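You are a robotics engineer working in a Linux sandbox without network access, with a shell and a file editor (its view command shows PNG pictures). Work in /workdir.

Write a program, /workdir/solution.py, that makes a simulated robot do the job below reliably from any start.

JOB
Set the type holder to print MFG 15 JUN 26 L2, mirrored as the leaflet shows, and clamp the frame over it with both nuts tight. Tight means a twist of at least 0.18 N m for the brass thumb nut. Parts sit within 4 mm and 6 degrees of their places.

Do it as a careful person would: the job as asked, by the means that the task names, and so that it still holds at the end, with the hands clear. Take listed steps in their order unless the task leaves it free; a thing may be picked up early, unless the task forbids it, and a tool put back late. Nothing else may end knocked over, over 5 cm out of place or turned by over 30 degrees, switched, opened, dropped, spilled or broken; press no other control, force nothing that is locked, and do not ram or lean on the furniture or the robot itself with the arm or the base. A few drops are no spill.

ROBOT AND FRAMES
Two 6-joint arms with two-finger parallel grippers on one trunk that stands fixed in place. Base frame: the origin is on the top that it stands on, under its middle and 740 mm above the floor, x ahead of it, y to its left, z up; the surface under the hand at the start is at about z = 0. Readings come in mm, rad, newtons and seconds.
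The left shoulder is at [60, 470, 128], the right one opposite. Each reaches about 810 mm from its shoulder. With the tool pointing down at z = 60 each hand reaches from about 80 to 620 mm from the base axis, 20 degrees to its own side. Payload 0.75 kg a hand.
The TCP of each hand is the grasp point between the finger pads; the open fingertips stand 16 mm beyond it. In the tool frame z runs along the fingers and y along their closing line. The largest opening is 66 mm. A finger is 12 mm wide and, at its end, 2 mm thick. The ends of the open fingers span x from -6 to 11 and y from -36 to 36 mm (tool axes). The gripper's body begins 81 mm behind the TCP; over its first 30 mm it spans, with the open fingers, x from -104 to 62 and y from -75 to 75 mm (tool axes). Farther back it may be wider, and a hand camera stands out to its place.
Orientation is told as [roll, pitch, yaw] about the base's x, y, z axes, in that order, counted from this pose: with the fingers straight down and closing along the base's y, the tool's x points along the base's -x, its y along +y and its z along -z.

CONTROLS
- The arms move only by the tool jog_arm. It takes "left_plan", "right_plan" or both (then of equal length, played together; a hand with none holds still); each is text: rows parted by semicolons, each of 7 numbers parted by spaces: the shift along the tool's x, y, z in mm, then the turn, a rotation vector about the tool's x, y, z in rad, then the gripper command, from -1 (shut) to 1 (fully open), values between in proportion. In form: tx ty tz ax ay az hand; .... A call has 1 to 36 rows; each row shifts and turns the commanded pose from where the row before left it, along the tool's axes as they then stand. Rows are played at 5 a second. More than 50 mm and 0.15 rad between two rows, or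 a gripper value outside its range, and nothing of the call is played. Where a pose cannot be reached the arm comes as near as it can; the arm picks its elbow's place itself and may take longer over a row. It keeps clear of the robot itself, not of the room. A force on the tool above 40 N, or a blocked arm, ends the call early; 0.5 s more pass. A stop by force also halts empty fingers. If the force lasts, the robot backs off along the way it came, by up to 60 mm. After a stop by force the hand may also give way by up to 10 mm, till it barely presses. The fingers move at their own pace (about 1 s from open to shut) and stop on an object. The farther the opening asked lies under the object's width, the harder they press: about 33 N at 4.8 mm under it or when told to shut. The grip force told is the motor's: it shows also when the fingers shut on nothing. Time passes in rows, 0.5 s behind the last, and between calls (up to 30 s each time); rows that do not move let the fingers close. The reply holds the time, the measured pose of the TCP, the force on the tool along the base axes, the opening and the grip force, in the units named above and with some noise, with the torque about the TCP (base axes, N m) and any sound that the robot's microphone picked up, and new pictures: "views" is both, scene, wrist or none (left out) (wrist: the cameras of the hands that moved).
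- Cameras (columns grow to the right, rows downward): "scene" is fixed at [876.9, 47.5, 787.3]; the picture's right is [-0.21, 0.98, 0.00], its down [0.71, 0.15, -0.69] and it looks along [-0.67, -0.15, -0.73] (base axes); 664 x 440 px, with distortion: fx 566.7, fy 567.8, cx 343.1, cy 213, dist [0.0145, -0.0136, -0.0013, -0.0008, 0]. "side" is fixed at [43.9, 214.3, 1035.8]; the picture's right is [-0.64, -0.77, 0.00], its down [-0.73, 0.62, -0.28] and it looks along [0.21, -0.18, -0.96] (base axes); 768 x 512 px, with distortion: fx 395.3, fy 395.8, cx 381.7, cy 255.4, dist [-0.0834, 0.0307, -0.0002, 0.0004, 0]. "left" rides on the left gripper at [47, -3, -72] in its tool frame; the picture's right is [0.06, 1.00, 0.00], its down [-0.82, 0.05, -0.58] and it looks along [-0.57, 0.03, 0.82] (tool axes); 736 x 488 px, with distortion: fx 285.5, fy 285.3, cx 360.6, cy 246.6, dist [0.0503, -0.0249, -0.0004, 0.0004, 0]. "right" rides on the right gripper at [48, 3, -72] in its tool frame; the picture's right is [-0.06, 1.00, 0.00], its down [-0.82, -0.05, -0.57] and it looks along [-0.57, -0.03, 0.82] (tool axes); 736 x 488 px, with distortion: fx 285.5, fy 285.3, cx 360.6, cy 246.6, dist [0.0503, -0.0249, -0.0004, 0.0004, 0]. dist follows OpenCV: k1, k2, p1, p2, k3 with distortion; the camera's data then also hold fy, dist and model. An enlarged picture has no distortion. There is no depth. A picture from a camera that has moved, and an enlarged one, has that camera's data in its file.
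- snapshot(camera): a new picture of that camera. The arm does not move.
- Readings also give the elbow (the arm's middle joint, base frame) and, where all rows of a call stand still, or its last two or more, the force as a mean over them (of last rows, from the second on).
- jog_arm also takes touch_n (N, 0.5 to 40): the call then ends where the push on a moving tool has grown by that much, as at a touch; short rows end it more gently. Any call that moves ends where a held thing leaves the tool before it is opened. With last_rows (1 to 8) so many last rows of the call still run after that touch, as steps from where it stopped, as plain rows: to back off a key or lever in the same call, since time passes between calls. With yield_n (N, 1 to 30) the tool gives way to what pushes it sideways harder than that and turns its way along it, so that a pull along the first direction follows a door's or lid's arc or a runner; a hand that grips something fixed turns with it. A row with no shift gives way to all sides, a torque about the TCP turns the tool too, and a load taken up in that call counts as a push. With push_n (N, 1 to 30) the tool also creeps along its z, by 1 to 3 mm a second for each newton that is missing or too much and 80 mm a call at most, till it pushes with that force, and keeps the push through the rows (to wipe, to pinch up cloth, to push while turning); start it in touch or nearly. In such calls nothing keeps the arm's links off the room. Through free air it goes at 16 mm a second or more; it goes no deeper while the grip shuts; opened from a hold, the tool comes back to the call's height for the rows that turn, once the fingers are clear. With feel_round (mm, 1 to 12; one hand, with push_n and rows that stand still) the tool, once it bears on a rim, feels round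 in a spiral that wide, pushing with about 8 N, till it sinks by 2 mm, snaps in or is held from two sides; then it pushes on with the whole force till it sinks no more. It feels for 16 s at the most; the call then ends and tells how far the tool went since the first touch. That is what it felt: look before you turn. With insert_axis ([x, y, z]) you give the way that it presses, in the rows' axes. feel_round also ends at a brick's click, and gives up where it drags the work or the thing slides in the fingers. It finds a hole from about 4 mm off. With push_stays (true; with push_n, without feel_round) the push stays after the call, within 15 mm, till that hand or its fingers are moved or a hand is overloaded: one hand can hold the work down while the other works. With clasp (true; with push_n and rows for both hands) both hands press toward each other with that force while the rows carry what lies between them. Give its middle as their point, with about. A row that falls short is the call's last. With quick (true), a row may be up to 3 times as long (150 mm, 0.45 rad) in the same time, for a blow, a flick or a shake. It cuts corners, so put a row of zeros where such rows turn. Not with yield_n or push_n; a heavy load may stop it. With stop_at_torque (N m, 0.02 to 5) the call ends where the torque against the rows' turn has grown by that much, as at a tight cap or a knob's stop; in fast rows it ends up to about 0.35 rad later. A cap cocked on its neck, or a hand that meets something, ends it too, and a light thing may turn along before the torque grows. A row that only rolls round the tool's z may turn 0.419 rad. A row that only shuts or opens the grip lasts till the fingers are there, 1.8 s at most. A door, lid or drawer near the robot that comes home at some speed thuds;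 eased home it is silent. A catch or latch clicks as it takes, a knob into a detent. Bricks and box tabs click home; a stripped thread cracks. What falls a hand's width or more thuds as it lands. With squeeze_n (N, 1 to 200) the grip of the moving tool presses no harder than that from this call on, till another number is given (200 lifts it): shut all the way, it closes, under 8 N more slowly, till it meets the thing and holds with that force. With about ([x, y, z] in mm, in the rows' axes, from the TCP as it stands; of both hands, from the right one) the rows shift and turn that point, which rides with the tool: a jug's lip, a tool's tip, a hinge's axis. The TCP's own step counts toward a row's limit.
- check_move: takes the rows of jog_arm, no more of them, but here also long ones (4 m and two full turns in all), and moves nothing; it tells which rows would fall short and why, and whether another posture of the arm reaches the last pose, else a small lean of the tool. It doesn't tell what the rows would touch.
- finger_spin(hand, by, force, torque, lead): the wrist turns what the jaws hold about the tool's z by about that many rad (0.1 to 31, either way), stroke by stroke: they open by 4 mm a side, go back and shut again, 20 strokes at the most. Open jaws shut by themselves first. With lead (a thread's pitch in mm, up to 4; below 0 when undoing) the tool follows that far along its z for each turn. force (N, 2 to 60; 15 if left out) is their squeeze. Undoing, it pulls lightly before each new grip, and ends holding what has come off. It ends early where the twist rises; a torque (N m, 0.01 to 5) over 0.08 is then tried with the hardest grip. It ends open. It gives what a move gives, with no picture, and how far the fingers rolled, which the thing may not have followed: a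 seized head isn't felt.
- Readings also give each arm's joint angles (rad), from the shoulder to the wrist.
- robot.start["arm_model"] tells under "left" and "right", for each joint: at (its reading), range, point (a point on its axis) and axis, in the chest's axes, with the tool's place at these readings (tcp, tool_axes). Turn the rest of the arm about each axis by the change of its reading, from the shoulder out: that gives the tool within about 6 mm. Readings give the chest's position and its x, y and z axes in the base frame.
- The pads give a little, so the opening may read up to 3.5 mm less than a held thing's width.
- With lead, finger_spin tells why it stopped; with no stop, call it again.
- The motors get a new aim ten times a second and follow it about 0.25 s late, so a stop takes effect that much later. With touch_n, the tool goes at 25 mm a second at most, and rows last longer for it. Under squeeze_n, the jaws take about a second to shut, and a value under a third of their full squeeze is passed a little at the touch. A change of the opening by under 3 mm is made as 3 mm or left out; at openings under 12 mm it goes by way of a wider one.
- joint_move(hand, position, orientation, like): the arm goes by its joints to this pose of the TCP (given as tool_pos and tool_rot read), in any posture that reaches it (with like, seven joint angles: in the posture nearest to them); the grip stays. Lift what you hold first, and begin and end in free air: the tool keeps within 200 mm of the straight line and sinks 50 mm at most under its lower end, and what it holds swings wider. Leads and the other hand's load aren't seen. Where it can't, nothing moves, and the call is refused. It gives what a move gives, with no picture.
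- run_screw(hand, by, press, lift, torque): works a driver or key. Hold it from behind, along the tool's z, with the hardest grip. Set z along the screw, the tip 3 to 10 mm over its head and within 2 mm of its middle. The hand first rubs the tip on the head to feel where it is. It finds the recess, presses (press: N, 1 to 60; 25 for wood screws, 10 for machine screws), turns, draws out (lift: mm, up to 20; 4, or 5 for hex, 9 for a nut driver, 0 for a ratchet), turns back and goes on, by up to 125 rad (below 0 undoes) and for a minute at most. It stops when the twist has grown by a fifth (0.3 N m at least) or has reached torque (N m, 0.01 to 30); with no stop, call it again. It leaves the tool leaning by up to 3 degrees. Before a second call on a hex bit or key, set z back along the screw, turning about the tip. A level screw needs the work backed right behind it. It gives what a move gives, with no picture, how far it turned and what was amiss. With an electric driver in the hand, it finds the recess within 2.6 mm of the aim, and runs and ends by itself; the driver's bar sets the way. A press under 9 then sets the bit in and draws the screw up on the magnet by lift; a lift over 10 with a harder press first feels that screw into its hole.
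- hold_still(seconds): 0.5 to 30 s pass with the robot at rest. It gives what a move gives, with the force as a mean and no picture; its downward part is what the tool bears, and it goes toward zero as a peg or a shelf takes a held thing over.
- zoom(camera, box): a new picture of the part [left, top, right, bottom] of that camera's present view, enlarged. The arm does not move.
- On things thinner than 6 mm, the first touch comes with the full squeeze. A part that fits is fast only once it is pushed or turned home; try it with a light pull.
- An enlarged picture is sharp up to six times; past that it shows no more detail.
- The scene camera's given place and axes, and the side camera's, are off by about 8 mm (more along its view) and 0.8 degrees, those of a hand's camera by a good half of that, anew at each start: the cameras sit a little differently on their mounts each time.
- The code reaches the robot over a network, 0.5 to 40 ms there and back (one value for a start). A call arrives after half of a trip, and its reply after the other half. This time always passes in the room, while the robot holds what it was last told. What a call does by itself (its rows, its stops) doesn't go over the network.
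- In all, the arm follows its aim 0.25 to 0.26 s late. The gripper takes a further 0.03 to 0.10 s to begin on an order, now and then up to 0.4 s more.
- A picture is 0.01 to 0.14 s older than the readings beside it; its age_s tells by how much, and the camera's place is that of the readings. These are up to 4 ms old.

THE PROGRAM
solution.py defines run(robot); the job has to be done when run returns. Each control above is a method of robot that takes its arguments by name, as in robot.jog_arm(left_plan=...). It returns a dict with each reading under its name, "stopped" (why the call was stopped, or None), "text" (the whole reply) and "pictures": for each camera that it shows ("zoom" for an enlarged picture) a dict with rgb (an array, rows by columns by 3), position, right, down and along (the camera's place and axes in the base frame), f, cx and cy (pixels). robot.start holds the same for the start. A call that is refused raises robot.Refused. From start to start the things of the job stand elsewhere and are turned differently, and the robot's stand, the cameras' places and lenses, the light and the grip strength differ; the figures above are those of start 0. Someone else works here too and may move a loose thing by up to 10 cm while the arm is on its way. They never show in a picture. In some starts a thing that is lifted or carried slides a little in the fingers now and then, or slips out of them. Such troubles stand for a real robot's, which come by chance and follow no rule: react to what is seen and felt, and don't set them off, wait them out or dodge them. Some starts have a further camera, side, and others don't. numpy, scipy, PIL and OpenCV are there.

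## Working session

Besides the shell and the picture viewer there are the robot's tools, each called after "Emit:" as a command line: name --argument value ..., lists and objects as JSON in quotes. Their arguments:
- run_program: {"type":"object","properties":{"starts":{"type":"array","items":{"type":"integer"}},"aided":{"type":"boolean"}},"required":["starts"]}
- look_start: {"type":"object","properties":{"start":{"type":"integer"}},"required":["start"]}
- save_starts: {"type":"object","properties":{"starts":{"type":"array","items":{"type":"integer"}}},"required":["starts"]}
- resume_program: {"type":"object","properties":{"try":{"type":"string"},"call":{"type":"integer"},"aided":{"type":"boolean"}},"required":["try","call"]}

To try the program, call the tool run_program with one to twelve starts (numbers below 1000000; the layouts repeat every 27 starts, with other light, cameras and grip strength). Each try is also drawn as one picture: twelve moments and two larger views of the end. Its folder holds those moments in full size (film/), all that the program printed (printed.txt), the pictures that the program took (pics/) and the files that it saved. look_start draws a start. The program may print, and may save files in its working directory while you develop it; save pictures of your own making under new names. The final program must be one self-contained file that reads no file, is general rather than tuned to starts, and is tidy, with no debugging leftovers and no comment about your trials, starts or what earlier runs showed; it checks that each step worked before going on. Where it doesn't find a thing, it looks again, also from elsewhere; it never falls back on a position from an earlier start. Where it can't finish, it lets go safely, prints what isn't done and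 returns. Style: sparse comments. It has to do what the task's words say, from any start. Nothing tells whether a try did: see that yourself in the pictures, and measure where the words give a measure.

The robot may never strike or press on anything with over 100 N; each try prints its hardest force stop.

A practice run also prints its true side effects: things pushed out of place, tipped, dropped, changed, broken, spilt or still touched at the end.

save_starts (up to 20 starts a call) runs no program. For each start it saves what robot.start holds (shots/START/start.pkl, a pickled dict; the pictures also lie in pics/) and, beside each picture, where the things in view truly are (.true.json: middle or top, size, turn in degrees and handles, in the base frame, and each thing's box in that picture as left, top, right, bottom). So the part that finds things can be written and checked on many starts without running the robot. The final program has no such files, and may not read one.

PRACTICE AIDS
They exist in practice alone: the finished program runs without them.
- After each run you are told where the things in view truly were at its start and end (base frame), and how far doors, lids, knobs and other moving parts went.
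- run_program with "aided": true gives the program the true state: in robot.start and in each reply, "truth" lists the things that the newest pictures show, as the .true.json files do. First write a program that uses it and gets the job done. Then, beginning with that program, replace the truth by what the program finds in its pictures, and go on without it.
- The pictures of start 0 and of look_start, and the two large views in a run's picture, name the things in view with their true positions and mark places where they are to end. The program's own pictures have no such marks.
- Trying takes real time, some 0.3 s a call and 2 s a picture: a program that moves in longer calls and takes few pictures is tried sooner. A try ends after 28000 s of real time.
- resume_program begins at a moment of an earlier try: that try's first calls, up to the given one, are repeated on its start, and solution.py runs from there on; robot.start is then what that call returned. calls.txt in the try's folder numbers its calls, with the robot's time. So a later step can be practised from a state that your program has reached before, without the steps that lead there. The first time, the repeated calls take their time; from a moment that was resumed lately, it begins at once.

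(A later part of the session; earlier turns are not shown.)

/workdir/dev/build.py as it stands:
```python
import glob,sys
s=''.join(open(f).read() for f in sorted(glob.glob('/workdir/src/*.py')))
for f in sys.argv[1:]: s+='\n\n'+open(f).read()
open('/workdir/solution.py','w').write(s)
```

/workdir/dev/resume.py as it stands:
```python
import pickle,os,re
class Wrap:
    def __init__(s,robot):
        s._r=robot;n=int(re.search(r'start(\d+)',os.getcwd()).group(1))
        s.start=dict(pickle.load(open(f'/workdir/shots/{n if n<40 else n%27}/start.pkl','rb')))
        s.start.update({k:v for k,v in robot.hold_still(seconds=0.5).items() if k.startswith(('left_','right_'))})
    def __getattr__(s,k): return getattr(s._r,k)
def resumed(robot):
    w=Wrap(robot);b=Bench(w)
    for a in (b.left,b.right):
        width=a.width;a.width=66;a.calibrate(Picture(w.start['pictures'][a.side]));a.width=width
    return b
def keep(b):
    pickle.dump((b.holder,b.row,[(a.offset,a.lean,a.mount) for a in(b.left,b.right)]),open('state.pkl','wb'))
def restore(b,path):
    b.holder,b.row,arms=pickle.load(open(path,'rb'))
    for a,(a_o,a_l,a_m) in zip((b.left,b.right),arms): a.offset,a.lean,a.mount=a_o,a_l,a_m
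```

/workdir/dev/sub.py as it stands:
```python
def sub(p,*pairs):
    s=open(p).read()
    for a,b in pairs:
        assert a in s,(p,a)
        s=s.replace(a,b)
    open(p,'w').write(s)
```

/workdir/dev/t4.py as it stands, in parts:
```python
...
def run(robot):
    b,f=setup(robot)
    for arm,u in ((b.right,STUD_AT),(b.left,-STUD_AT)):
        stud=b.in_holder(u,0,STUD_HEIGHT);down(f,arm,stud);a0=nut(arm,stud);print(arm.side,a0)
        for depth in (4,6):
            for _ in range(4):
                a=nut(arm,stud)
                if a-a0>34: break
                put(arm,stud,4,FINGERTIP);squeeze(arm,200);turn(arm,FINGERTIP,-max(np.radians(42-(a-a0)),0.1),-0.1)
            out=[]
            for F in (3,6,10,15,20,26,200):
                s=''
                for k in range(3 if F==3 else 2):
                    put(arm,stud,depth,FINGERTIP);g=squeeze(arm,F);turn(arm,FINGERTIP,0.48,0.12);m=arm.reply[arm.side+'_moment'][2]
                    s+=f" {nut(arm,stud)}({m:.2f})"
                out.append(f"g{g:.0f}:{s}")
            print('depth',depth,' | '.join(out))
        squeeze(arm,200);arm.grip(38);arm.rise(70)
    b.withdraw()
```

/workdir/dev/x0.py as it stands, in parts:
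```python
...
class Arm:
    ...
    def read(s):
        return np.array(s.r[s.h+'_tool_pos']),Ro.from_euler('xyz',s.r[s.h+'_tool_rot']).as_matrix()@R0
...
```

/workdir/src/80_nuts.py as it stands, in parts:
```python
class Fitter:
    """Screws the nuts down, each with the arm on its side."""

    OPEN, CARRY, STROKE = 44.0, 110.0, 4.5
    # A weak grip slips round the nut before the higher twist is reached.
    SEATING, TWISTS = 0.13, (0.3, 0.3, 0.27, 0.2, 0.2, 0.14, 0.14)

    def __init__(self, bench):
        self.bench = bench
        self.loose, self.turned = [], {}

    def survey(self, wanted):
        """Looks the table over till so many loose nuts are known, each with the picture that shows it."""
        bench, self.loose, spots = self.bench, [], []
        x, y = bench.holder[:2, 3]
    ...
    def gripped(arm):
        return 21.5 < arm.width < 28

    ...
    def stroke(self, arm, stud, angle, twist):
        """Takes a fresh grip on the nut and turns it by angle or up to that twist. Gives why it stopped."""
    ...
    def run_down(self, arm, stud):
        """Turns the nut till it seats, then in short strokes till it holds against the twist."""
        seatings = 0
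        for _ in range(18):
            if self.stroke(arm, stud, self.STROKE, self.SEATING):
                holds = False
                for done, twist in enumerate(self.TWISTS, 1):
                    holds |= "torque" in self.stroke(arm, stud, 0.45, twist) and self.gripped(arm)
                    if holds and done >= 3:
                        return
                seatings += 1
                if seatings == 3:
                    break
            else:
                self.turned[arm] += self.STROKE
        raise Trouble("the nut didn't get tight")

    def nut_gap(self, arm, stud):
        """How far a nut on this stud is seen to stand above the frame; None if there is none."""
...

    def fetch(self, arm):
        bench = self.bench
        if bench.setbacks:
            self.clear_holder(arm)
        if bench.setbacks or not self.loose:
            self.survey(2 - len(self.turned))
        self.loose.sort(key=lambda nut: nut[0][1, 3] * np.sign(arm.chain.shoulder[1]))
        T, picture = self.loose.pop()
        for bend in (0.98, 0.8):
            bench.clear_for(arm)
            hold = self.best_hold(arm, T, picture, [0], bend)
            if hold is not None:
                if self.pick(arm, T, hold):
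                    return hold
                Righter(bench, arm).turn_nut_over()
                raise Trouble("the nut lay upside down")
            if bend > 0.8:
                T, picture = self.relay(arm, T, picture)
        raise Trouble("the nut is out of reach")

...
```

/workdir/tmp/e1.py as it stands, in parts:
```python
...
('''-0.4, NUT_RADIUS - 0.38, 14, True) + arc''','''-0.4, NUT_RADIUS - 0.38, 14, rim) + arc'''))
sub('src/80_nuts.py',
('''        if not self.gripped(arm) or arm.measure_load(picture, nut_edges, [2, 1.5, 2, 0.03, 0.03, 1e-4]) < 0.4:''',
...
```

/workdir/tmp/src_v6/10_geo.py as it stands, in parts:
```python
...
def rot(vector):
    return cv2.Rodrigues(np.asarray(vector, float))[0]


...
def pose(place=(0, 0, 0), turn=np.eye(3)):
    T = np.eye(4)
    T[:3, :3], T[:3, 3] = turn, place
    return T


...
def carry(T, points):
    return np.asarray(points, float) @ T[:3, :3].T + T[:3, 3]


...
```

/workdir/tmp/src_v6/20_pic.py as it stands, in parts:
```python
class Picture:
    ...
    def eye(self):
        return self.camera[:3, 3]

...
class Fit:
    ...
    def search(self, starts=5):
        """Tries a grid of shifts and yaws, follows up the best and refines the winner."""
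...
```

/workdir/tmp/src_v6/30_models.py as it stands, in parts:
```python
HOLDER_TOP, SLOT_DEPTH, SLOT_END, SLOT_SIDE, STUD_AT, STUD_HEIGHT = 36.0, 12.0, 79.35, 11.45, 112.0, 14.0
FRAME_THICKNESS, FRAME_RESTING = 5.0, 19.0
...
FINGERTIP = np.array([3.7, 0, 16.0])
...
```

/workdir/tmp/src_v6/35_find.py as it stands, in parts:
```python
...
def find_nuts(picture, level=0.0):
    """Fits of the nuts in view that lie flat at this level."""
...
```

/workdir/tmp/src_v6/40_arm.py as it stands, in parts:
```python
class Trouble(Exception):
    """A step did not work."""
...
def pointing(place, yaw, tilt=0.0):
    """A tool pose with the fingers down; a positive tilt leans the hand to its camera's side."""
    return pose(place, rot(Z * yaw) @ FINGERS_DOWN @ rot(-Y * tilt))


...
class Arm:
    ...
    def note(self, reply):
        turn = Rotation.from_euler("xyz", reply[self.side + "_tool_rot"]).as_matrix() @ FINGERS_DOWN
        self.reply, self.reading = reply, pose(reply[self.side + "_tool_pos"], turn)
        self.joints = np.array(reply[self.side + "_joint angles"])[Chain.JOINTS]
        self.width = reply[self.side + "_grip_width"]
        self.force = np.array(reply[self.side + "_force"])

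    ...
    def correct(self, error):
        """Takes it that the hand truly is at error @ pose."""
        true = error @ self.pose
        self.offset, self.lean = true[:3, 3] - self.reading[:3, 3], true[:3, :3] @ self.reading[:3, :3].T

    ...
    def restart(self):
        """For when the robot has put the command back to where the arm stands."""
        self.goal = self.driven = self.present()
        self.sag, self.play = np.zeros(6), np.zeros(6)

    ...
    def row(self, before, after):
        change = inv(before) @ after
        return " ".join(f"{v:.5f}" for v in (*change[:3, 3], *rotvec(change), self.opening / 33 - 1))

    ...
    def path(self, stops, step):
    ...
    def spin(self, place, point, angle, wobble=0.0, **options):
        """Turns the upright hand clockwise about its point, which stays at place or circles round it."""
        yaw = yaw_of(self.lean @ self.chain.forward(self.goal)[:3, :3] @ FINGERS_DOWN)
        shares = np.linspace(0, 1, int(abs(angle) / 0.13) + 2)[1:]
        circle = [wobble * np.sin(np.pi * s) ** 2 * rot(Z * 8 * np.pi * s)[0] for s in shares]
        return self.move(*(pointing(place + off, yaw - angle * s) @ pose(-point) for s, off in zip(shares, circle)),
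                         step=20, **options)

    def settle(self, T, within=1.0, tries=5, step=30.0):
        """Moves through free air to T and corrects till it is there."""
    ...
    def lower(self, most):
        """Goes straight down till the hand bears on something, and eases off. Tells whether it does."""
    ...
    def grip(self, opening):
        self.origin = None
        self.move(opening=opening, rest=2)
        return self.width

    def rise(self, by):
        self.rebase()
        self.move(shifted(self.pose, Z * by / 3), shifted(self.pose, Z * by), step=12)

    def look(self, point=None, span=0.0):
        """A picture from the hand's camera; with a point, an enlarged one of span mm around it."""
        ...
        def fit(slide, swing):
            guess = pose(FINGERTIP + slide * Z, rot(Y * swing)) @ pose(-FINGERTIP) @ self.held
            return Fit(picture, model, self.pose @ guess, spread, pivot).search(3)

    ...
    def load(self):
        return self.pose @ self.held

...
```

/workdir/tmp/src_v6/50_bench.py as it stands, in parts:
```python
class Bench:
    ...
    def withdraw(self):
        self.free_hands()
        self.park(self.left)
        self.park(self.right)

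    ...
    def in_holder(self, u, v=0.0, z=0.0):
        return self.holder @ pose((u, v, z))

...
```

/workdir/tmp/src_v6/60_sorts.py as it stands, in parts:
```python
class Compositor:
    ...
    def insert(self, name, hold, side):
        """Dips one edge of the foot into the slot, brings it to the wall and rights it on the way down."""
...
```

Emit:
resume_program --try "056_start123" --call 540

```text
start 123: the program ran to its end; ended at 1030 s after 81 calls; force stops 0; side effects: none; picture: runs/070_start123/film.png
truly, at the start (base frame, mm): mfg type middle [317.0, 315.0, 19.0], turned -72.0 degrees; figure one type middle [229.0, 225.0, 19.0], turned -72.0 degrees; figure five type middle [300.0, 187.0, 19.0], turned -72.0 degrees; june type middle [246.0, 352.0, 19.0], turned -72.0 degrees; figure two type middle [192.0, 335.0, 19.0], turned -72.0 degrees; figure six type middle [353.0, 205.0, 19.0], turned -72.0 degrees; letter l type middle [264.0, 297.0, 19.0], turned -72.0 degrees; figure two type middle [335.0, 260.0, 19.0], turned -72.0 degrees; clamp frame middle [348.0, -352.0, 17.0], turned -82.0 degrees; brass thumb nut middle [350.0, -42.0, 6.0], turned -1.0 degrees; brass thumb nut middle [125.0, -125.0, 6.0], turned -140.0 degrees; leaflet middle [546.0, -52.0, 133.0], turned -91.0 degrees; figure three type middle [299.0, 370.0, 19.0], turned -72.0 degrees; july type middle [282.0, 242.0, 19.0], turned -72.0 degrees; type case middle [273.0, 270.0, 6.0], turned -72.0 degrees; figure seven type middle [210.0, 280.0, 19.0], turned -72.0 degrees
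truly, at the end (base frame, mm): mfg type middle [235.0, -111.0, 39.0], turned -90.0 degrees; figure one type middle [235.0, -86.0, 39.0], turned -90.0 degrees; figure five type middle [235.0, -72.0, 39.0], turned -90.0 degrees; june type middle [235.0, -47.0, 39.0], turned -90.0 degrees; figure two type middle [235.0, -22.0, 39.0], turned -90.0 degrees; figure six type middle [235.0, -8.0, 39.0], turned -90.0 degrees; letter l type middle [235.0, 6.0, 39.0], turned -90.0 degrees; figure two type middle [235.0, 20.0, 39.0], turned -90.0 degrees; clamp frame middle [235.0, -51.0, 39.0], turned -90.0 degrees; brass thumb nut middle [235.0, 62.0, 47.0], turned 80.0 degrees; brass thumb nut middle [235.0, -162.0, 47.0], turned -35.0 degrees; figure seven type middle [210.0, 280.0, 19.0], turned -72.0 degrees; figure three type middle [299.0, 370.0, 19.0], turned -72.0 degrees; july type middle [282.0, 242.0, 19.0], turned -72.0 degrees; type case middle [273.0, 270.0, 6.0], turned -72.0 degrees; frame rest middle [348.0, -352.0, 7.0], turned -82.0 degrees
[np.float64(61.3), np.float64(36.3), np.float64(22.3), np.float64(-2.6), np.float64(-27.5), np.float64(-41.5), np.float64(-55.5), np.float64(-69.5)]
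left gap 1.1 [-0.8 -1.3  2. ]
35 75 [ 3.5 -2.1  4.5] nut [2.2 0.3 1.1] 0.49 => z by nut 3.4
50 75 [ 6.6 -1.9  3.7] nut [ 3.6  0.  -2.1] 0.41 => z by nut 5.8
50 50 [ 6.3 -1.3  6.3] nut [ 6.2  0.6 -3.8] 0.42 => z by nut 10.1
35 50 [ 5.4 -1.   3.6] nut [ 3.5  0.4 -1.1] 0.43 => z by nut 4.8
22 50 [ 0.2 -0.7  1.9] nut [ 1.3  0.4 -0.1] 0.39 => z by nut 1.9
35 36 [ 4.5 -1.4  2.9] nut [ 3.3  0.4 -1.8] 0.42 => z by nut 4.7
22 36 [ 4.4 -1.2  2.2] nut [ 3.3  0.1 -2. ] 0.47 => z by nut 4.1
45 25 [ 4.9 -0.3  6. ] nut [ 6.8  1.3 -3.8] 0.39 => z by nut 9.8
touch: z offset 0.507990672626704 [ 0.  -1.8 -4.4]
right gap 3.0 [ 3.5 -3.7  4.1]
35 75 [ 3.6 -4.1  2.9] nut [ 2.1  0.3 -0.8] 0.49 => z by nut 3.6
50 75 [ 3.8 -4.8  1.6] nut [ 2.6  0.8 -2.2] 0.45 => z by nut 3.8
50 50 [ 3.2 -5.  -0.6] nut [-0.5  0.6  0.4] 0.49 => z by nut -1.0
35 50 [ 4.1 -3.9  4.2] nut [2.  0.3 0.9] 0.45 => z by nut 3.3
22 50 [ 6.2 -3.3  1. ] nut [ 3.1  1.7 -2.8] 0.41 => z by nut 3.8
35 36 [ 7.3 -5.   3.2] nut [ 4.2 -0.1 -2.8] 0.38 => z by nut 6.0
22 36 [ 7.  -5.5  0.9] nut [ 3.8 -0.3 -3.8] 0.37 => z by nut 4.7
45 25 [ 7.1 -4.6  5.4] nut [ 5.5  0.7 -3.1] 0.31 => z by nut 8.5
touch: z offset 0.21275120846806317 [-1.4  0.4 -2.3]
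```

```bash
cd /workdir && sed -n 483p runs/067_start143/log.txt; grep -h -o "\] [A-Za-z].*$" runs/067_*/log.txt runs/056_*/log.txt | sed 's/^\] w[0-9.]* g[0-9]* *//' | sed 's/[0-9.-]\+/N/g' | sort | uniq -c | sort -rn | grep -v "^ *[0-9]* *[neds]\(N\|\[\)" | head -20 | cut -c1-260; cat src/70_frame.py
```

```text
849 l spin<stroke at[236.2  51.1  62.7] miss[-0.  0. -0.][0. 0. 0.] F[ 2.1 -1.5  0.9] w24.4 g33 STOP stopped in row 20 (left hand): the torque grew by the amount asked; the commanded pose is now the measured one M[0.08, 0.1, -0.08] stopped in row 20 (left hand): the torque grew by the amount asked; the commanded pose is now the measured one
   1004 ] e[N N N] 
     77 ] miss[ N N  N][N N  N] F[ N N  N] wN gN 
     48 ] miss[N N  N][N N N] F[ N N  N] wN gN 
     46 ] miss[N N  N][N N  N] F[ N N  N] wN gN 
     43 ] e[N  N N] 
     42 ] miss[N N N][ N N  N] F[N N N] wN gN 
     41 ] miss[ N N  N][N N N] F[ N N  N] wN gN 
     40 ] miss[N N N][N N  N] F[ N N  N] wN gN 
     39 ] miss[N N N][ N  N N] F[N N N] wN gN 
     37 ] miss[N N N][N  N  N] F[ N N  N] wN gN 
     36 ] miss[N N N][ N N N] F[N N N] wN gN 
     35 ] miss[N  N N][N N N] F[N N N] wN gN 
     35 ] miss[N  N  N][ N N N] F[N N N] wN gN 
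     34 ] e[N N N] H:[N N N] [N  N  N]
     32 ] miss[N N N][N  N  N] F[N N N] wN gN 
     32 ] miss[N N  N][N  N N] F[ N N  N] wN gN 
     32 ] miss[N N  N][N  N  N] F[ N N  N] wN gN 
     32 ] miss[N  N N][ N  N N] F[N N N] wN gN 
     32 ] miss[N  N  N][N N N] F[ N  N N] wN gN 
     32 ] e[N N  N] H:[N  N  N] [N  N  N]


class Framer:
    """Lays the frame over the line with the right hand."""

    OPEN, CARRY = 54.0, 120.0

    def __init__(self, bench):
        self.bench, self.arm = bench, bench.right
        self.rest = None

    def locate(self):
        arm, bench = self.arm, self.bench
        spots = [fit.pose[:2, 3] for fit in map(find_frame, bench.fixed_pictures()) if fit]
        spots = [spot for spot in spots if spot[1] < 0][:1] + [(300, -310), (200, -240), (400, -270), bench.holder[:2, 3] - (0, 80)]
        for x, y in spots:
            bench.overview(arm, x - 10, max(y, -330), 260)
            picture = arm.look()
            fit = find_frame(picture, 0.04) or self.rest is not None and find_fallen_frame(picture)
            if fit:
                return fit.pose
        raise Trouble("the frame wasn't found")

    def measure(self, guess, spread, rolls=(0,)):
        picture = self.arm.look()
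        picture.free = picture.without(*self.bench.row_bodies())
        fits = [Fit(picture, frame_edges, guess @ pose(turn=rot(X * roll)), spread).search() for roll in rolls]
        fit = max(fits, key=lambda fit: fit.score + 0.05 * (fit is fits[0]))
        if fit.score < 0.55 or fit.count < 60:
            raise Trouble("the frame wasn't seen clearly")
        return fit.pose

    def adapted(self, T, hold):
        """The hold for a frame that may lean: with the hand rolled less, and its fingertips above the holder."""
        roll = np.arcsin(T[2, 1])
        grasp = T @ pose(turn=rot(X * (np.clip(roll, -0.3, 0.3) - roll))) @ hold
        edge = carry(T, [(0, v, -FRAME_THICKNESS) for v in (-20, 20)])[:, 2].min()
        tip = carry(grasp, [FINGERTIP + Y * v for v in (-20, 20)])[:, 2].min()
        lowest = -np.inf if self.bench.beside_holder(T) else HOLDER_TOP + 1.2
        return inv(T) @ shifted(grasp, Z * (max(edge - 2.5, lowest) - tip))

    def best_hold(self, T):
        """The hold with which the frame can be laid, and the nearest one with which it can be taken."""
        arm, bench = self.arm, self.bench
        for aside, tilt, yaw in product((0, 15, -15, 30, -30, 45, -45), (0, -0.15, 0.15, -0.3, 0.3), (np.pi, 0)):
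            hold = pointing((aside, 0, -FRAME_THICKNESS - 2.5), yaw, tilt) @ pose(-FINGERTIP)
            grip = self.adapted(T, hold)
            if ((bench.clearance(T @ grip, self.OPEN) > 2 or not bench.beside_holder(T))
                    and arm.reaches(bench.in_holder(0, 0, 20) @ hold, bend=0.9) and bench.can_take(arm, T @ grip, self.CARRY)):
                return hold, grip
        raise Trouble("the frame is out of reach")

    def pick(self, T):
        arm, bench = self.arm, self.bench
        arm.opening = self.OPEN
        T = T @ flat(0, 0, 0, np.pi * (abs(wrap(yaw_of(T) - yaw_of(bench.holder))) > np.pi / 2))
        hold, grip = self.best_hold(T)
        bench.travel(arm, shifted(T @ grip, Z * 75), self.CARRY, 6)
        T = self.measure(T, [8, 8, 6, 0.05, 0.03, 0.04], (0,) if self.rest is None else (0, -0.2, 0.2))
        if T[2, 2] < 0.995 or bench.beside_holder(T) and bench.clearance(T @ grip, self.OPEN) < 2:
            hold, grip = self.best_hold(T)
            bench.travel(arm, shifted(T @ grip, Z * 75), self.CARRY, 6)
        arm.settle(shifted(T @ grip, Z * 25), 2.5, 2)
        T = self.measure(T, [2, 2, 2, 0.01, 0.01, 0.01])
        bench.take(arm, T @ grip, T)
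        self.rest = arm.origin = arm.origin if self.rest is None else self.rest
        self.check_held(hold)
        return hold

    def check_held(self, hold):
        arm = self.arm
        if not 35 < arm.width < 42:
            raise Trouble("the frame isn't in the fingers")
        picture = arm.look()
        picture.free = picture.without(*self.bench.row_bodies())
        if arm.measure_load(picture, frame_edges, [3, 1, 3, 0.02, 0.05, 0.02]) < 0.5:
            raise Trouble("the frame isn't seen in the fingers")
        tip = carry(inv(arm.held), FINGERTIP)
        if (-tip[2] < (4.7 if self.bench.setbacks < 4 else 3) or abs(tip - carry(hold, FINGERTIP))[0] > 12
                or norm(rotvec(arm.held @ hold)) > 0.25):
            raise Trouble("the frame has slid in the fingers")

    def lay(self, hold):
        """Dips one bar beside the line, brings it against the type and feels for the studs."""
        arm, bench = self.arm, self.bench

        def at(u, v, height, roll=0.0):
            return bench.in_holder(u, v, height) @ pose(turn=rot(X * roll)) @ pose(Z * FRAME_THICKNESS) @ inv(arm.held)

        def height(u=0.0):
            return carry(inv(bench.holder) @ arm.load, (u, 0, -FRAME_THICKNESS))[2]

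        def sight(spread):
            bench.sight_holder(arm, spread, *(carry(arm.load, bar) for bar in frame_bars()), model=line_edges(bench.row))

        bench.travel(arm, at(0, -50, 55), self.CARRY, 8, step=20)
        self.check_held(hold)
        sight(6)
        arm.settle(at(1.3, -32, 32), 2.5, 2, step=12)
        sight(2)
        arm.settle(at(1.3, -2.5, 27, 0.2), 1.5, 3, step=8)
        self.check_held(hold)
        sight(1.5)
        arm.settle(at(1.3, -2.5, 22, 0.2), 1.2, 3, step=5)
        arm.move(at(1.3, -2.5, 12, 0.2), step=2.5)
        arm.move(at(1.3, 3.5, 12, 0.2), at(1.3, 3.5, 11.5), at(1.3, 0, 11), step=2.5)
        for u in (0.5, -2, -5, 0, 3, 6):
            level = min(height(), STUD_HEIGHT) - 4
            arm.move(at(u, -4, level), at(u, 4, level), at(u, 0, level), at(u / 2, 0, level - 4), step=2)
            if height() < 10.5:
                arm.move(at(0, -2, 3), at(0, 2, 0), at(0, 0, -3), step=2.5)
            if 4 <= height() < 8.5:
                self.check_held(hold)
            if height() < 4 or height() < 8.5 and abs(height(STUD_AT) - height(-STUD_AT)) < 10:
                arm.move(at(0, 0, height()), step=2.5)
                arm.grip(self.OPEN)
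                arm.rise(70)
                return True
        arm.move(at(0, 0, 35), step=6)
        return False

    def on_holder(self):
        """The frame's pose if it is seen to lie along the holder, and whether it is down over the studs."""
        arm, bench = self.arm, self.bench
        bench.above_holder(arm)
        bench.sight_holder(arm, 6, model=line_edges(bench.row, holder_base), least=0.35)
        picture = arm.look(bench.holder[:3, 3], 210)
        holder = Fit(picture, line_edges(bench.row, holder_base), bench.holder, [1, 1, 1, 0.01, 0.01, 0.01]).refine().pose
        picture.free, seat = picture.without(*bench.row_bodies()), holder @ pose(Z * FRAME_THICKNESS)
        leans = [((0, 0, 1), 0 * X), ((0, 0, 7), -0.06 * Y), ((0, 0, 7), 0.06 * Y), ((0, 0, 16), 0 * X),
                 ((0, 8, 13), -0.6 * X), ((0, -8, 13), 0.6 * X)]
        fit = (best_frame(picture, [seat], [1, 1, 1, 0.01, 0.01, 0.01], 0.6)
               or best_frame(picture, [seat @ pose(up, rot(lean)) for up, lean in leans], [5, 4, 4, 0.1, 0.02, 0.03], 0.5))
        if fit is None:
            return None, False
        ends = carry(inv(seat) @ fit.pose, [(-STUD_AT, 0, 0), (STUD_AT, 0, 0)]) - [(-STUD_AT, 0, 0), (STUD_AT, 0, 0)]
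        return bench.holder @ inv(holder) @ fit.pose, bool((abs(ends) < (2.5, 2, 4)).all())

    def fit_frame(self):
        T = None
        if self.rest is None:
            self.bench.take_bearings(self.arm)
            self.bench.read_line(self.arm)
        else:
            T, seated = self.on_holder()
            if seated:
                return
        hold = self.pick(self.locate() if T is None else T)
        if not (any(self.lay(hold) for _ in range(3)) and self.on_holder()[1]):
            raise Trouble("the frame isn't down over the studs")
```

```bash
cd /workdir && grep -h -iE "sound|heard|microph|click|thud|crack" runs/0[4-6]*/log.txt | sed 's/.* g[0-9]* //' | sed 's/[0-9.-]\+/N/g' | sort | uniq -c | sort -rn | head -8 | cut -c1-250; python3 - <<'EOF'
import pickle
d=pickle.load(open('/workdir/shots/0/start.pkl','rb'));print([k for k in d]);print(d['text'][:100])
EOF
for r in runs/044_* runs/046_* runs/056_*; do echo -n "${r##*start}:"; grep "spin<stroke" $r/log.txt | grep -v " w3[0-9]" | awk '{s=$2; if($0~/STOP/ && !(s in d)){d[s]=1; match($0,/row [0-9]+/); printf "%s%d+%s ", s, n[s], substr($0,RSTART+4,RLENGTH-4)} n[s]++}'; done
```

```text
      1 STOP stopped in row N (left hand): the held thing left the tool; the commanded pose is now the measured one M[N, N, N] heard: thud stopped in row N (left hand): the held thing left the tool; the commanded pose is now the measured one
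      1  heard: thud, thud
      1  heard: thud
['stopped', 'text', 'clock', 'left_tool_pos', 'left_tool_rot', 'left_force', 'left_moment', 'left_grip_width', 'left_finger_force', 'left_joint angles', 'left_elbow', 'right_tool_pos', 'right_tool_rot', 'right_force', 'right_moment', 'right_grip_width', 'right_finger_force', 'right_joint angles', 'right_elbow', 'chest position', 'chest axes', 'pictures', 'arm_model']
clock: 0.0
left_tool_pos: [326.1, 136.8, 252.7]
left_tool_rot: [0.017, 0.014, -0.007]
left_force: [0
14:r7+15 l7+23 21:r8+7 l7+23 24:r7+20 l7+23 26:r8+5 l7+21 41:r7+22 l7+36 43:r7+16 l7+23 45:r7+17 l7+23 47:r7+20 l7+21 49:r7+16 l7+24 52:r7+22 l7+23 55:r7+19 l7+25 8:r7+14 l7+23 50:r7+20 l7+22 54:r7+17 l7+22 56:r7+21 l7+24 57:r7+30 l8+3 58:r7+22 l7+23 59:r7+20 l7+23 60:r7+14 l7+22 61:r7+18 l7+21 63:r7+16 67:r8+5 l7+22 69:r7+20 l7+21 74:r7+35 l7+22 108:r7+18 109:r7+21 l7+24 111:r7+18 l7+25 114:r7+17 l7+23 118:r7+23 l7+27 119:r7+31 l7+23 120:r7+19 l7+19 121:r7+28 l7+20 123:r7+21 l7+22 125:r8+6 l7+23 126:r7+18 l7+25 127:r7+18 l7+21 
```

```bash
cd /workdir && cat > dev/t7.py <<'EOF'
def tr(arm):
    t=arm.robot.snapshot(camera=arm.side)['truth']
    if isinstance(t,dict): t=[x for v in t.values() if isinstance(v,list) for x in v]
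    return [(x['name'][6:],x['centre'],x['yaw']) for x in t if 'nut' in x['name'] or 'frame' in x['name']]
def run(robot):
    b=resumed(robot);arm=b.left;arm.opening=0;arm.restart()
    print(tr(arm));arm.look(carry(arm.pose,FINGERTIP),50)
    c=pose(FINGERTIP)@pose(turn=rot(Z*0.13))@pose(-FINGERTIP)
    for n in (12,3,2,2,2,2):
        r=robot.jog_arm(left_plan=';'.join([arm.row(np.eye(4),c)]*n),views='none');arm.note(r);print(n,r['left_moment'],tr(arm))
    arm.grip(38);arm.rise(60)
EOF
python3 dev/build.py dev/resume.py dev/t7.py dev/debug.py
```

```text
(no output)
```

Emit:
resume_program --try "067_start143" --call 458 --aided true

```text
start 143: the program ran to its end; ended at 854 s after 17 calls; force stops 0; side effects: none; picture: runs/071_start143/film.png
truly, at the start (base frame, mm): mfg type middle [224.0, 245.0, 19.0], turned -94.0 degrees; figure one type middle [108.0, 195.0, 19.0], turned -94.0 degrees; figure five type middle [160.0, 133.0, 19.0], turned -94.0 degrees; june type middle [172.0, 306.0, 19.0], turned -94.0 degrees; figure two type middle [116.0, 310.0, 19.0], turned -94.0 degrees; figure six type middle [216.0, 129.0, 19.0], turned -94.0 degrees; letter l type middle [168.0, 249.0, 19.0], turned -94.0 degrees; figure two type middle [220.0, 187.0, 19.0], turned -94.0 degrees; clamp frame middle [268.0, -306.0, 17.0], turned -120.0 degrees; brass thumb nut middle [154.0, 1.0, 6.0], turned -175.0 degrees; brass thumb nut middle [357.0, -94.0, 6.0], turned -69.0 degrees; leaflet middle [529.0, 22.0, 133.0], turned -93.0 degrees; figure three type middle [228.0, 302.0, 19.0], turned -94.0 degrees; type case middle [166.0, 220.0, 6.0], turned -94.0 degrees; july type middle [164.0, 191.0, 19.0], turned -94.0 degrees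; frame rest middle [268.0, -306.0, 7.0], turned -120.0 degrees
truly, at the end (base frame, mm): mfg type middle [235.0, -111.0, 39.0], turned -90.0 degrees; figure one type middle [235.0, -86.0, 39.0], turned -90.0 degrees; figure five type middle [235.0, -72.0, 39.0], turned -90.0 degrees; june type middle [235.0, -47.0, 39.0], turned -90.0 degrees; figure two type middle [235.0, -22.0, 39.0], turned -90.0 degrees; figure six type middle [235.0, -8.0, 39.0], turned -90.0 degrees; letter l type middle [235.0, 6.0, 39.0], turned -90.0 degrees; figure two type middle [235.0, 20.0, 39.0], turned -90.0 degrees; clamp frame middle [234.0, -51.0, 39.0], turned -90.0 degrees; brass thumb nut middle [235.0, 62.0, 47.0], turned -173.0 degrees; brass thumb nut middle [235.0, -162.0, 47.0], turned 9.0 degrees; july type middle [164.0, 191.0, 19.0], turned -94.0 degrees; exp type middle [104.0, 137.0, 19.0], turned -94.0 degrees; type case middle [166.0, 220.0, 6.0], turned -94.0 degrees; frame rest middle [269.0, -307.0, 7.0], turned -120.0 degrees; figure seven type middle [112.0, 252.0, 19.0], turned -94.0 degrees
[('frame', [234.0, -51.0, 39.0], -90.0), ('thumb nut', [235.0, 62.0, 47.0], -23.0), ('thumb nut', [235.0, -162.0, 47.0], 9.0), ('rest', [269.0, -307.0, 7.0], -120.0)]
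12 [-0.11, -0.12, 0.12] [('frame', [234.0, -51.0, 39.0], -90.0), ('thumb nut', [235.0, 62.0, 47.0], -107.0), ('thumb nut', [235.0, -162.0, 47.0], 9.0), ('rest', [269.0, -307.0, 7.0], -120.0)]
3 [-0.27, -0.12, 0.1] [('frame', [234.0, -51.0, 39.0], -90.0), ('thumb nut', [235.0, 62.0, 47.0], -129.0), ('thumb nut', [235.0, -162.0, 47.0], 9.0), ('rest', [269.0, -307.0, 7.0], -120.0)]
2 [-0.1, -0.09, 0.13] [('frame', [234.0, -51.0, 39.0], -90.0), ('thumb nut', [235.0, 62.0, 47.0], -144.0), ('thumb nut', [235.0, -162.0, 47.0], 9.0), ('rest', [269.0, -307.0, 7.0], -120.0)]
2 [-0.07, -0.15, 0.16] [('frame', [234.0, -51.0, 39.0], -90.0), ('thumb nut', [235.0, 62.0, 47.0], -158.0), ('thumb nut', [235.0, -162.0, 47.0], 9.0), ('rest', [269.0, -307.0, 7.0], -120.0)]
2 [-0.04, -0.12, 0.41] [('frame', [234.0, -51.0, 39.0], -90.0), ('thumb nut', [235.0, 62.0, 47.0], -168.0), ('thumb nut', [235.0, -162.0, 47.0], 9.0), ('rest', [269.0, -307.0, 7.0], -120.0)]
2 [-0.02, -0.03, 0.33] [('frame', [234.0, -51.0, 39.0], -90.0), ('thumb nut', [235.0, 62.0, 47.0], -173.0), ('thumb nut', [235.0, -162.0, 47.0], 9.0), ('rest', [269.0, -307.0, 7.0], -120.0)]
```

```bash
cd /workdir && python3 - <<'EOF'
import sys
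sys.path.insert(0,'dev')
from sub import sub
sub('src/80_nuts.py',
('''    # A weak grip slips round the nut before the higher twist is reached.
    SEATING, TWISTS = 0.13, (0.3, 0.3, 0.27, 0.2, 0.2, 0.14, 0.14)
''','''    # Stops on torque leave out the wrist's friction, so the nut gets about 0.1 N m more.
    SEATING, TIGHTENING = 0.13, 0.27
'''),
('''        """Turns the nut till it seats, then in short strokes till it holds against the twist."""
''','''        """Turns the nut till it seats, tightens it in short strokes and tries whether it holds."""
'''),
('''                holds = False
                for done, twist in enumerate(self.TWISTS, 1):
                    holds |= "torque" in self.stroke(arm, stud, 0.45, twist) and self.gripped(arm)
                    if holds and done >= 3:
                        return
''','''                for _ in range(4):
                    self.stroke(arm, stud, 0.45, self.TIGHTENING)
                if any("torque" in self.stroke(arm, stud, 0.45, self.SEATING) and self.gripped(arm) for _ in range(4)):
                    return
'''),
('''    def fetch(self, arm):
''','''    def regain(self, arm, stud):
        """Brings the open fingers round a nut that is on its stud, by sight and by a touch on the frame."""
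        top = stud[:3, 3]

        def at(height):
            return pointing(top + Z * height, 0) @ pose(-FINGERTIP)

        arm.grip(self.OPEN)
        arm.settle(at(32), 2, 3, step=10)
        misses = [(stud - fit.pose)[:3, 3] * (1, 1, 0) for fit in find_nuts(arm.look(top, 90), top[2] - 6)]
        if min(map(norm, misses), default=np.inf) > 12:
            raise Trouble("the nut wasn't seen on its stud")
        arm.correct(pose(min(misses, key=norm)))
        arm.settle(at(18), 1.5, 3, step=8)
        felt = arm.lower(40)
        miss = HOLDER_TOP + FRAME_THICKNESS - carry(arm.pose, FINGERTIP)[2]
        if not felt or abs(miss) > 10:
            raise Trouble("the frame wasn't felt")
        arm.correct(pose(Z * miss))
        arm.settle(at(-4), 1.5, 3, step=5)

    def fetch(self, arm):
'''),
('''            arm.grip(self.OPEN)
            for height in (30, 12, -4):
                arm.settle(pointing(stud[:3, 3] + Z * height, 0) @ pose(-FINGERTIP), 2, 3, step=10)
''','''            self.regain(arm, stud)
'''))
EOF
grep -n -A22 "^def find_nuts" src/35_find.py
cat > dev/t8.py <<'EOF'
import glob
def run(robot):
    n=int(re.search(r'start(\d+)',os.getcwd()).group(1))
    b=resumed(robot);restore(b,sorted(glob.glob(f'/workdir/runs/0[56][67]_start{n}/state8.pkl'))[0]);f=Fitter(b)
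    for k in range(3):
      for arm,u in ((b.left,-STUD_AT),(b.right,STUD_AT)):
        stud=b.in_holder(u,0,STUD_HEIGHT);b.setbacks=1
        try:
            g=f.nut_gap(arm,stud);o=arm.offset.copy();f.regain(arm,stud);o2=arm.offset.copy();y=arm.pose[:3,3]
            arm.grip(0);print(arm.side,round(g,1),o,o2,arm.width,'moved',arm.pose[:3,3]-y)
            if k==0: arm.look(stud[:3,3],60)
            f.turned[arm]=0;f.stroke(arm,stud,-2.0,None) if 0 else arm.spin(stud[:3,3]-4*Z,FINGERTIP,-1.5)
            f.run_down(arm,stud)
        except Trouble as e: print(e)
        arm.grip(38);arm.rise(60)
    b.withdraw()
EOF
python3 dev/build.py dev/resume.py dev/t8.py dev/debug.py
```

```text
99:def find_nuts(picture, level=0.0):
100-    """Fits of the nuts in view that lie flat at this level."""
101-    yellow, green, found = yellowness(picture), picture.tint(GREEN), []
102-
103-    def share(image, least, T, z, radius):
104-        ring = picture.pixels(carry(T, [point for point, _ in arc(0, 0, z, radius)]))
105-        return (picture.sample(ring, image) > least).mean()
106-
107-    for spot in patches(picture, yellow > 0.2, level + 0.7 * NUT_HEIGHT):
108-        guess = pose((*spot[:2], level + NUT_HEIGHT))
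109-        if level > 0 or share(green, 0.1, guess, -NUT_HEIGHT / 2, 27) > 0.3:
110-            fit = Fit(picture, nut_edges, guess, [3, 3, 4, 0.01, 0.01, 1e-4]).search(2)
111-            if fit.score > (0.3 if level > 0 else 0.5) and share(yellow, 0.15, fit.pose, 0, 10) > 0.85:
112-                found.append(fit)
113-    found.sort(key=lambda fit: -fit.score)
114-    return [fit for k, fit in enumerate(found) if all(norm((fit.pose - other.pose)[:2, 3]) > 18 for other in found[:k])]
115-
116-
117-def upside_down(picture, T):
118-    """Whether the nut at T shows the collar of its underside."""
119-    return Fit(picture, lambda eye: arc(0, 0, 1, 8, pieces=40), T, [0.5, 0.5, 1, 1e-3, 1e-3, 1e-4]).search(2).score > 0.6
120-
121-
```

Emit:
resume_program --try "067_start143" --call 513

```text
start 143: the program ran to its end; ended at 1335 s after 285 calls; force stops 0; side effects: none; picture: runs/072_start143/film.png
truly, at the start (base frame, mm): mfg type middle [224.0, 245.0, 19.0], turned -94.0 degrees; figure one type middle [108.0, 195.0, 19.0], turned -94.0 degrees; figure five type middle [160.0, 133.0, 19.0], turned -94.0 degrees; june type middle [172.0, 306.0, 19.0], turned -94.0 degrees; figure two type middle [116.0, 310.0, 19.0], turned -94.0 degrees; figure six type middle [216.0, 129.0, 19.0], turned -94.0 degrees; letter l type middle [168.0, 249.0, 19.0], turned -94.0 degrees; figure two type middle [220.0, 187.0, 19.0], turned -94.0 degrees; clamp frame middle [268.0, -306.0, 17.0], turned -120.0 degrees; brass thumb nut middle [154.0, 1.0, 6.0], turned -175.0 degrees; brass thumb nut middle [357.0, -94.0, 6.0], turned -69.0 degrees; leaflet middle [529.0, 22.0, 133.0], turned -93.0 degrees; figure three type middle [228.0, 302.0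, 19.0], turned -94.0 degrees; type case middle [166.0, 220.0, 6.0], turned -94.0 degrees; july type middle [164.0, 191.0, 19.0], turned -94.0 degrees; frame rest middle [268.0, -306.0, 7.0], turned -120.0 degrees
truly, at the end (base frame, mm): mfg type middle [235.0, -111.0, 39.0], turned -90.0 degrees; figure one type middle [235.0, -84.0, 39.0], turned -90.0 degrees; figure five type middle [235.0, -70.0, 39.0], turned -90.0 degrees; june type middle [235.0, -45.0, 39.0], turned -90.0 degrees; figure two type middle [235.0, -20.0, 39.0], turned -90.0 degrees; figure six type middle [235.0, -6.0, 39.0], turned -90.0 degrees; letter l type middle [235.0, 8.0, 39.0], turned -90.0 degrees; figure two type middle [235.0, 22.0, 39.0], turned -90.0 degrees; clamp frame middle [235.0, -49.0, 39.0], turned -90.0 degrees; brass thumb nut middle [235.0, 62.0, 47.0], turned -173.0 degrees; brass thumb nut middle [235.0, -162.0, 47.0], turned 9.0 degrees; figure three type middle [228.0, 302.0, 19.0], turned -94.0 degrees; frame rest middle [269.0, -307.0, 7.0], turned -120.0 degrees; figure seven type middle [112.0, 252.0, 19.0], turned -94.0 degrees; type case middle [166.0, 220.0, 6.0], turned -94.0 degrees; july type middle [164.0, 191.0, 19.0], turned -94.0 degrees
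left 5.3 [ 3.5 -5.4  7. ] [ 3.4 -2.8  1.9] 24.4 moved [-0.7 -1.5  0.5]
964 spin<run SLIP [223.  50.  65.]
the left hand: stopped in row 10 (left hand): the held thing left the tool; the commanded pose is now the measured one
right 2.4 [ 2.3 -2.6  0.4] [ 1.1 -4.3 -1.4] 24.1 moved [-0.4 -0.3 -1. ]
left 1.5 [2.9 0.1 2. ] [ 2.6 -1.5  1.9] 24.1 moved [ 0.1  0.8 -0.1]
right 2.8 [ 2.9 -2.5  0.7] [ 1.4 -4.  -0.4] 24.4 moved [-0.4  0.2 -0.3]
left 5.0 [ 3.6 -5.9  6.9] [ 3.6 -3.1  2.1] 24.4 moved [ 0.2 -0.4  0.5]
right 2.4 [ 2.5 -2.6  0.2] [ 1.  -4.5 -0.5] 24.4 moved [ 0.2 -1.3  0.4]
```

Emit:
resume_program --try "056_start123" --call 540

```text
start 123: the program ran to its end; ended at 1401 s after 305 calls; force stops 0; side effects: none; picture: runs/073_start123/film.png
truly, at the start (base frame, mm): mfg type middle [317.0, 315.0, 19.0], turned -72.0 degrees; figure one type middle [229.0, 225.0, 19.0], turned -72.0 degrees; figure five type middle [300.0, 187.0, 19.0], turned -72.0 degrees; june type middle [246.0, 352.0, 19.0], turned -72.0 degrees; figure two type middle [192.0, 335.0, 19.0], turned -72.0 degrees; figure six type middle [353.0, 205.0, 19.0], turned -72.0 degrees; letter l type middle [264.0, 297.0, 19.0], turned -72.0 degrees; figure two type middle [335.0, 260.0, 19.0], turned -72.0 degrees; clamp frame middle [348.0, -352.0, 17.0], turned -82.0 degrees; brass thumb nut middle [350.0, -42.0, 6.0], turned -1.0 degrees; brass thumb nut middle [125.0, -125.0, 6.0], turned -140.0 degrees; leaflet middle [546.0, -52.0, 133.0], turned -91.0 degrees; figure three type middle [299.0, 370.0, 19.0], turned -72.0 degrees; july type middle [282.0, 242.0, 19.0], turned -72.0 degrees; type case middle [273.0, 270.0, 6.0], turned -72.0 degrees; figure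 seven type middle [210.0, 280.0, 19.0], turned -72.0 degrees
truly, at the end (base frame, mm): mfg type middle [235.0, -111.0, 39.0], turned -90.0 degrees; figure one type middle [235.0, -86.0, 39.0], turned -90.0 degrees; figure five type middle [235.0, -72.0, 39.0], turned -90.0 degrees; june type middle [235.0, -47.0, 39.0], turned -90.0 degrees; figure two type middle [235.0, -22.0, 39.0], turned -90.0 degrees; figure six type middle [235.0, -8.0, 39.0], turned -90.0 degrees; letter l type middle [235.0, 6.0, 39.0], turned -90.0 degrees; figure two type middle [235.0, 20.0, 39.0], turned -90.0 degrees; clamp frame middle [235.0, -51.0, 39.0], turned -90.0 degrees; brass thumb nut middle [235.0, 62.0, 47.0], turned 80.0 degrees; brass thumb nut middle [235.0, -162.0, 47.0], turned -35.0 degrees; figure seven type middle [210.0, 280.0, 19.0], turned -72.0 degrees; figure three type middle [299.0, 370.0, 19.0], turned -72.0 degrees; july type middle [282.0, 242.0, 19.0], turned -72.0 degrees; type case middle [273.0, 270.0, 6.0], turned -72.0 degrees; frame rest middle [348.0, -352.0, 7.0], turned -82.0 degrees
left 1.2 [-0.8 -1.2  1.9] [-0.  -2.3  1.8] 24.3 moved [-0.5 -0.5  0.9]
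right 3.1 [ 3.2 -3.7  4.1] [ 2.3 -4.9  1.1] 24.6 moved [-0.4  0.   1.2]
left 3.6 [ 3.6 -1.6  3.8] [ 2.3 -1.4  1. ] 24.3 moved [-1.  -1.1  0. ]
right 1.7 [ 5.6 -3.5  1.2] [ 3.1 -5.1 -0.1] 24.6 moved [ 0.2 -1.1  0.6]
left 0.9 [-0.7 -1.1  1.8] [-0.  -1.8  2. ] 24.2 moved [-0.5 -0.8  0.4]
right 1.7 [ 3.7 -4.3  2.9] [ 2.6 -4.5  1. ] 24.6 moved [ 1.1 -1.   0.4]
```

```bash
cd /workdir && python3 dev/build.py && python3 - <<'EOF'
import ast,re,collections
s=open('solution.py').read();t=ast.parse(s)
words=collections.Counter(re.findall(r'[A-Za-z_]\w*',s))
for n in ast.walk(t):
    if isinstance(n,(ast.FunctionDef,ast.ClassDef)) and words[n.name]<2: print('unused def',n.name)
    if isinstance(n,ast.Name) and isinstance(n.ctx,ast.Store) and words[n.id]<2: print('unused name',n.id,n.lineno)
    if isinstance(n,ast.Attribute) and isinstance(n.ctx,ast.Store) and words[n.attr]<2: print('unused attr',n.attr)
    if isinstance(n,ast.alias) and words[n.asname or n.name]<2: print('unused import',n.name)
    if isinstance(n,ast.FunctionDef):
        used={m.id for m in ast.walk(n) if isinstance(m,ast.Name) and isinstance(m.ctx,ast.Load)}
        for a in n.args.args:
            if a.arg not in used and a.arg!='self': print('unused arg',n.name,a.arg)
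        for m in ast.walk(n):
            if isinstance(m,ast.Name) and isinstance(m.ctx,ast.Store) and m.id not in used and m.id!='_': print('unused local',n.name,m.id)
print(len(s.splitlines()),max(map(len,s.splitlines())),sum(len(l)>125 for l in s.splitlines()))
EOF
grep -n "#" solution.py | cut -c1-170; grep -nE "open\(|pickle|truth|print\(" solution.py; cat src/10_geo.py src/55_fallen.py
```

```text
unused def run
unused local set_sort bench
2025 132 10
291:# The holder's base, the frame and the line on it, each as half its length, half its width and its top's level.
297:# The faces as seen from above, in tenths of a mm; each outline has the raised part on its right.
539:# A way to lie: the model about a level frame, where the fingertips go, and the size along y and x.
540:# With no length given, the thing is taken by its width alone and rights itself when it is set down.
1730:    # Stops on torque leave out the wrist's friction, so the nut gets about 0.1 N m more.
2018:            print(f"Stopped: {bench.problem}. Not done: {', '.join(name for name, _ in steps[k:] + nuts)}.")
2023:                print(f"Not done: {name}: {bench.problem}.")
2025:        print(f"The hands may not be clear: {bench.problem}.")
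"""Sets MFG 15 JUN 26 L2 in the type holder, lays the frame over it and tightens both nuts.

Lengths are in mm and angles in rad; a pose is a 4 x 4 matrix. A part's x runs along the
line of type towards its first word, its y away from the label and its z up.
"""
from collections import namedtuple
from functools import lru_cache, partial
from itertools import product

import cv2
import numpy as np
from scipy.spatial.transform import Rotation

X, Y, Z = np.eye(3)
FINGERS_DOWN = np.diag([-1.0, 1.0, -1.0])
TABLE_LOW, TABLE_SIZE, WORK_DEPTH = (-40, -560), (600, 1080), 425


def rot(vector):
    return cv2.Rodrigues(np.asarray(vector, float))[0]


def rotvec(matrix):
    return Rotation.from_matrix(matrix[:3, :3]).as_rotvec()


def pose(place=(0, 0, 0), turn=np.eye(3)):
    T = np.eye(4)
    T[:3, :3], T[:3, 3] = turn, place
    return T


def flat(x, y, z, yaw):
    return pose((x, y, z), rot(Z * yaw))


def shifted(T, by):
    return pose(T[:3, 3] + by, T[:3, :3])


def inv(T):
    return pose(-T[:3, :3].T @ T[:3, 3], T[:3, :3].T)


def carry(T, points):
    return np.asarray(points, float) @ T[:3, :3].T + T[:3, 3]


def yaw_of(T):
    return np.arctan2(T[1, 0], T[0, 0])


def wrap(angle, period=2 * np.pi):
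    return (angle + period / 2) % period - period / 2


def norm(v):
    return float(np.linalg.norm(v))


def unit(v):
    return v / np.maximum(np.linalg.norm(v, axis=-1, keepdims=True), 1e-9)


def upright(axes):
    u, _, v = np.linalg.svd(np.array(axes, float).T)
    return u @ v


def levelling(up):
    """The smallest turn that brings the direction up onto z."""
    axis = np.cross(up, Z)
    return rot(unit(axis) * np.arctan2(norm(axis), up[2]))


class Righter:
    """Stands up what has fallen over, by quarter turns."""

    LEANS, CARRY = (-0.62, 0.82), 100.0

    def __init__(self, bench, arm):
        self.bench, self.arm = bench, arm

    @staticmethod
    def hold(point, yaw=0.0, tilt=0.0):
        return pointing(point, yaw, tilt) @ pose(-FINGERTIP)

    def rescue(self, lies, spots, floor=2.0):
        """Takes a closer look at the spots and stands up the first thing that lies so. Gives where it then is."""
        for k, spot in enumerate(spots):
            if 20 < spot[0] < WORK_DEPTH and all(norm(spot - other) > 12 for other in spots[:k]):
                self.bench.overview(self.arm, *spot[:2], floor + 128)
                picture = self.bench.look_past_studs(self.arm, spot, 120)
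                fits = [(Fit(picture, lie.model, flat(*spot[:2], floor, yaw), [6, 6, 5, 0.03, 0.03, 0.13]).search(2), lie)
                        for lie in lies for yaw in np.arange(12) * np.pi / 6]
                for fit, lie in sorted(fits, key=lambda found: -found[0].score):
                    if fit.score > 0.7 and fit.count > 35 and abs(fit.change[2] - 2) < 12:
                        T = flat(*fit.pose[:3, 3], yaw_of(fit.pose))
                        grip = self.best_grip(T, lie, picture)
                        if grip is not None:
                            return self.stand_up(T, lie, *grip)
        return None

    def best_grip(self, T, lie, picture):
        """The hold that leaves the most room for the fingers and the width that it takes, if there is one."""
        bench, taken, grips = self.bench, pale(picture).astype(np.float32), []
        for tilt, lift, turns in product((0, -0.2, 0.2, -0.4, 0.4), (0, 3), range(4) if lie.length else (0, 2)):
            width, point = (lie.length, Z * lie.point[2]) if turns % 2 else (lie.width, lie.point)
            hold = self.hold(point + Z * lift, turns * np.pi / 2, tilt)
            landing = [(x, side * (width / 2 + y), 10) for x in (-3, 4, 10) for y in (8, 13, 18) for side in (-1, 1)]
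            crowding = picture.sample(picture.pixels(carry(T @ hold, landing)), taken).mean()
            chance = bench.rng.uniform(0, 0.15) * bench.setbacks
            grips.append((crowding + abs(tilt) + lift / 5 + 0.03 * (turns % 2) + chance, hold, width))
        return next(((hold, width) for _, hold, width in sorted(grips, key=lambda grip: grip[0])
                     if bench.clearance(T @ hold, width + 14, 400) > 0 and bench.can_take(self.arm, T @ hold, self.CARRY)), None)

    def stand_up(self, T, lie, hold, width):
        """Carries the thing to a bare spot and tumbles it there."""
        self.grab(T, lie.model, hold, width)
        ground = self.ground(hold, self.LEANS if lie.length else ())
        self.bench.put_down(self.arm, ground @ inv(self.arm.held), self.CARRY)
        if lie.length:
            self.tumble(ground, lie)
        return ground

    def turn_nut_over(self):
        """Sets the held nut down and turns it over by way of its rim."""
        ground = self.ground(self.hold(Z * 2.5))
        self.bench.put_down(self.arm, ground @ self.hold(Z * 2.5), self.CARRY)
        self.tumble(ground, NUT_FLAT)
        self.tumble(ground @ pose(-8 * X), NUT_ON_RIM)

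    def ground(self, hold, leans=LEANS):
        """A level pose on bare table with room for the hand to come down with this hold and to lean so."""
        arm, bench, y = self.arm, self.bench, self.arm.chain.shoulder[1] / 2
        holds = [hold] + [self.hold(Z * 6, 0, tilt) for tilt in leans]
        lowest = [-25 * Y, 25 * Y] + [carry(T, (x, 0, -81)) for T, x in zip(holds[1:], (-104, 62))]
        spots = np.empty((0, 2))
        for view in (y, 1.7 * y, 0.3 * y):
            spots = np.unique(np.vstack([spots, *(bench.bare_spots(bench.overview(arm, x, view), 30) for x in (130, 330))]), axis=0)
            for spot in spots[np.argsort(np.linalg.norm(spots - (200, y), axis=1))][::2]:
                near = spots[abs(spots[:, 1] - spot[1]) < 130]
                wall = np.clip(min(near[near[:, 1] == strip, 0].max() for strip in set(near[:, 1])) + 30, 400, 460)
                for yaw in arm.easy_yaw + np.arange(12) * np.pi / 6:
                    T = flat(*spot, 0, yaw)
                    if (np.linalg.norm(carry(T, lowest)[:, None, :2] - spots, axis=2).min(1).max() < 12
                            and all(bench.clearance(grasp, 44, wall) > 10 for grasp in T @ holds)
                            and arm.reaches(*T @ holds, bend=0.85) and arm.can_go(shifted(T @ hold, Z * 90), *T @ holds)):
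                        return T
        raise Trouble("there is no room to set a fallen part down")

    def grab(self, T, model, hold, width):
        arm = self.arm
        arm.opening = width + 14
        for height, spread in ((55, 10), (28, 2)):
            self.bench.travel(arm, shifted(T @ hold, Z * height), 90, height / 10)
            fit = Fit(arm.look(carry(T, Z * 8), 110), model, T, [spread, spread, spread / 2 + 1, 0.03, 0.03, 0.1]).search()
            if fit.score < 0.45:
                raise Trouble("a fallen part wasn't seen clearly")
            T = flat(*fit.pose[:3, 3], yaw_of(fit.pose))
        self.bench.take(arm, T @ hold, T)
        if not -4 < arm.width - width < 6:
            raise Trouble("a fallen part isn't in the fingers")

    def tumble(self, T, lie):
        """Turns the thing's x upwards: takes it with the hand leaning one way and sets it down leaning the other."""
        self.grab(T, lie.model, self.hold(lie.point, 0, self.LEANS[0]), lie.width)
        self.bench.put_down(self.arm, T @ self.hold(Z * 15, 0, self.LEANS[1]), 45)
```

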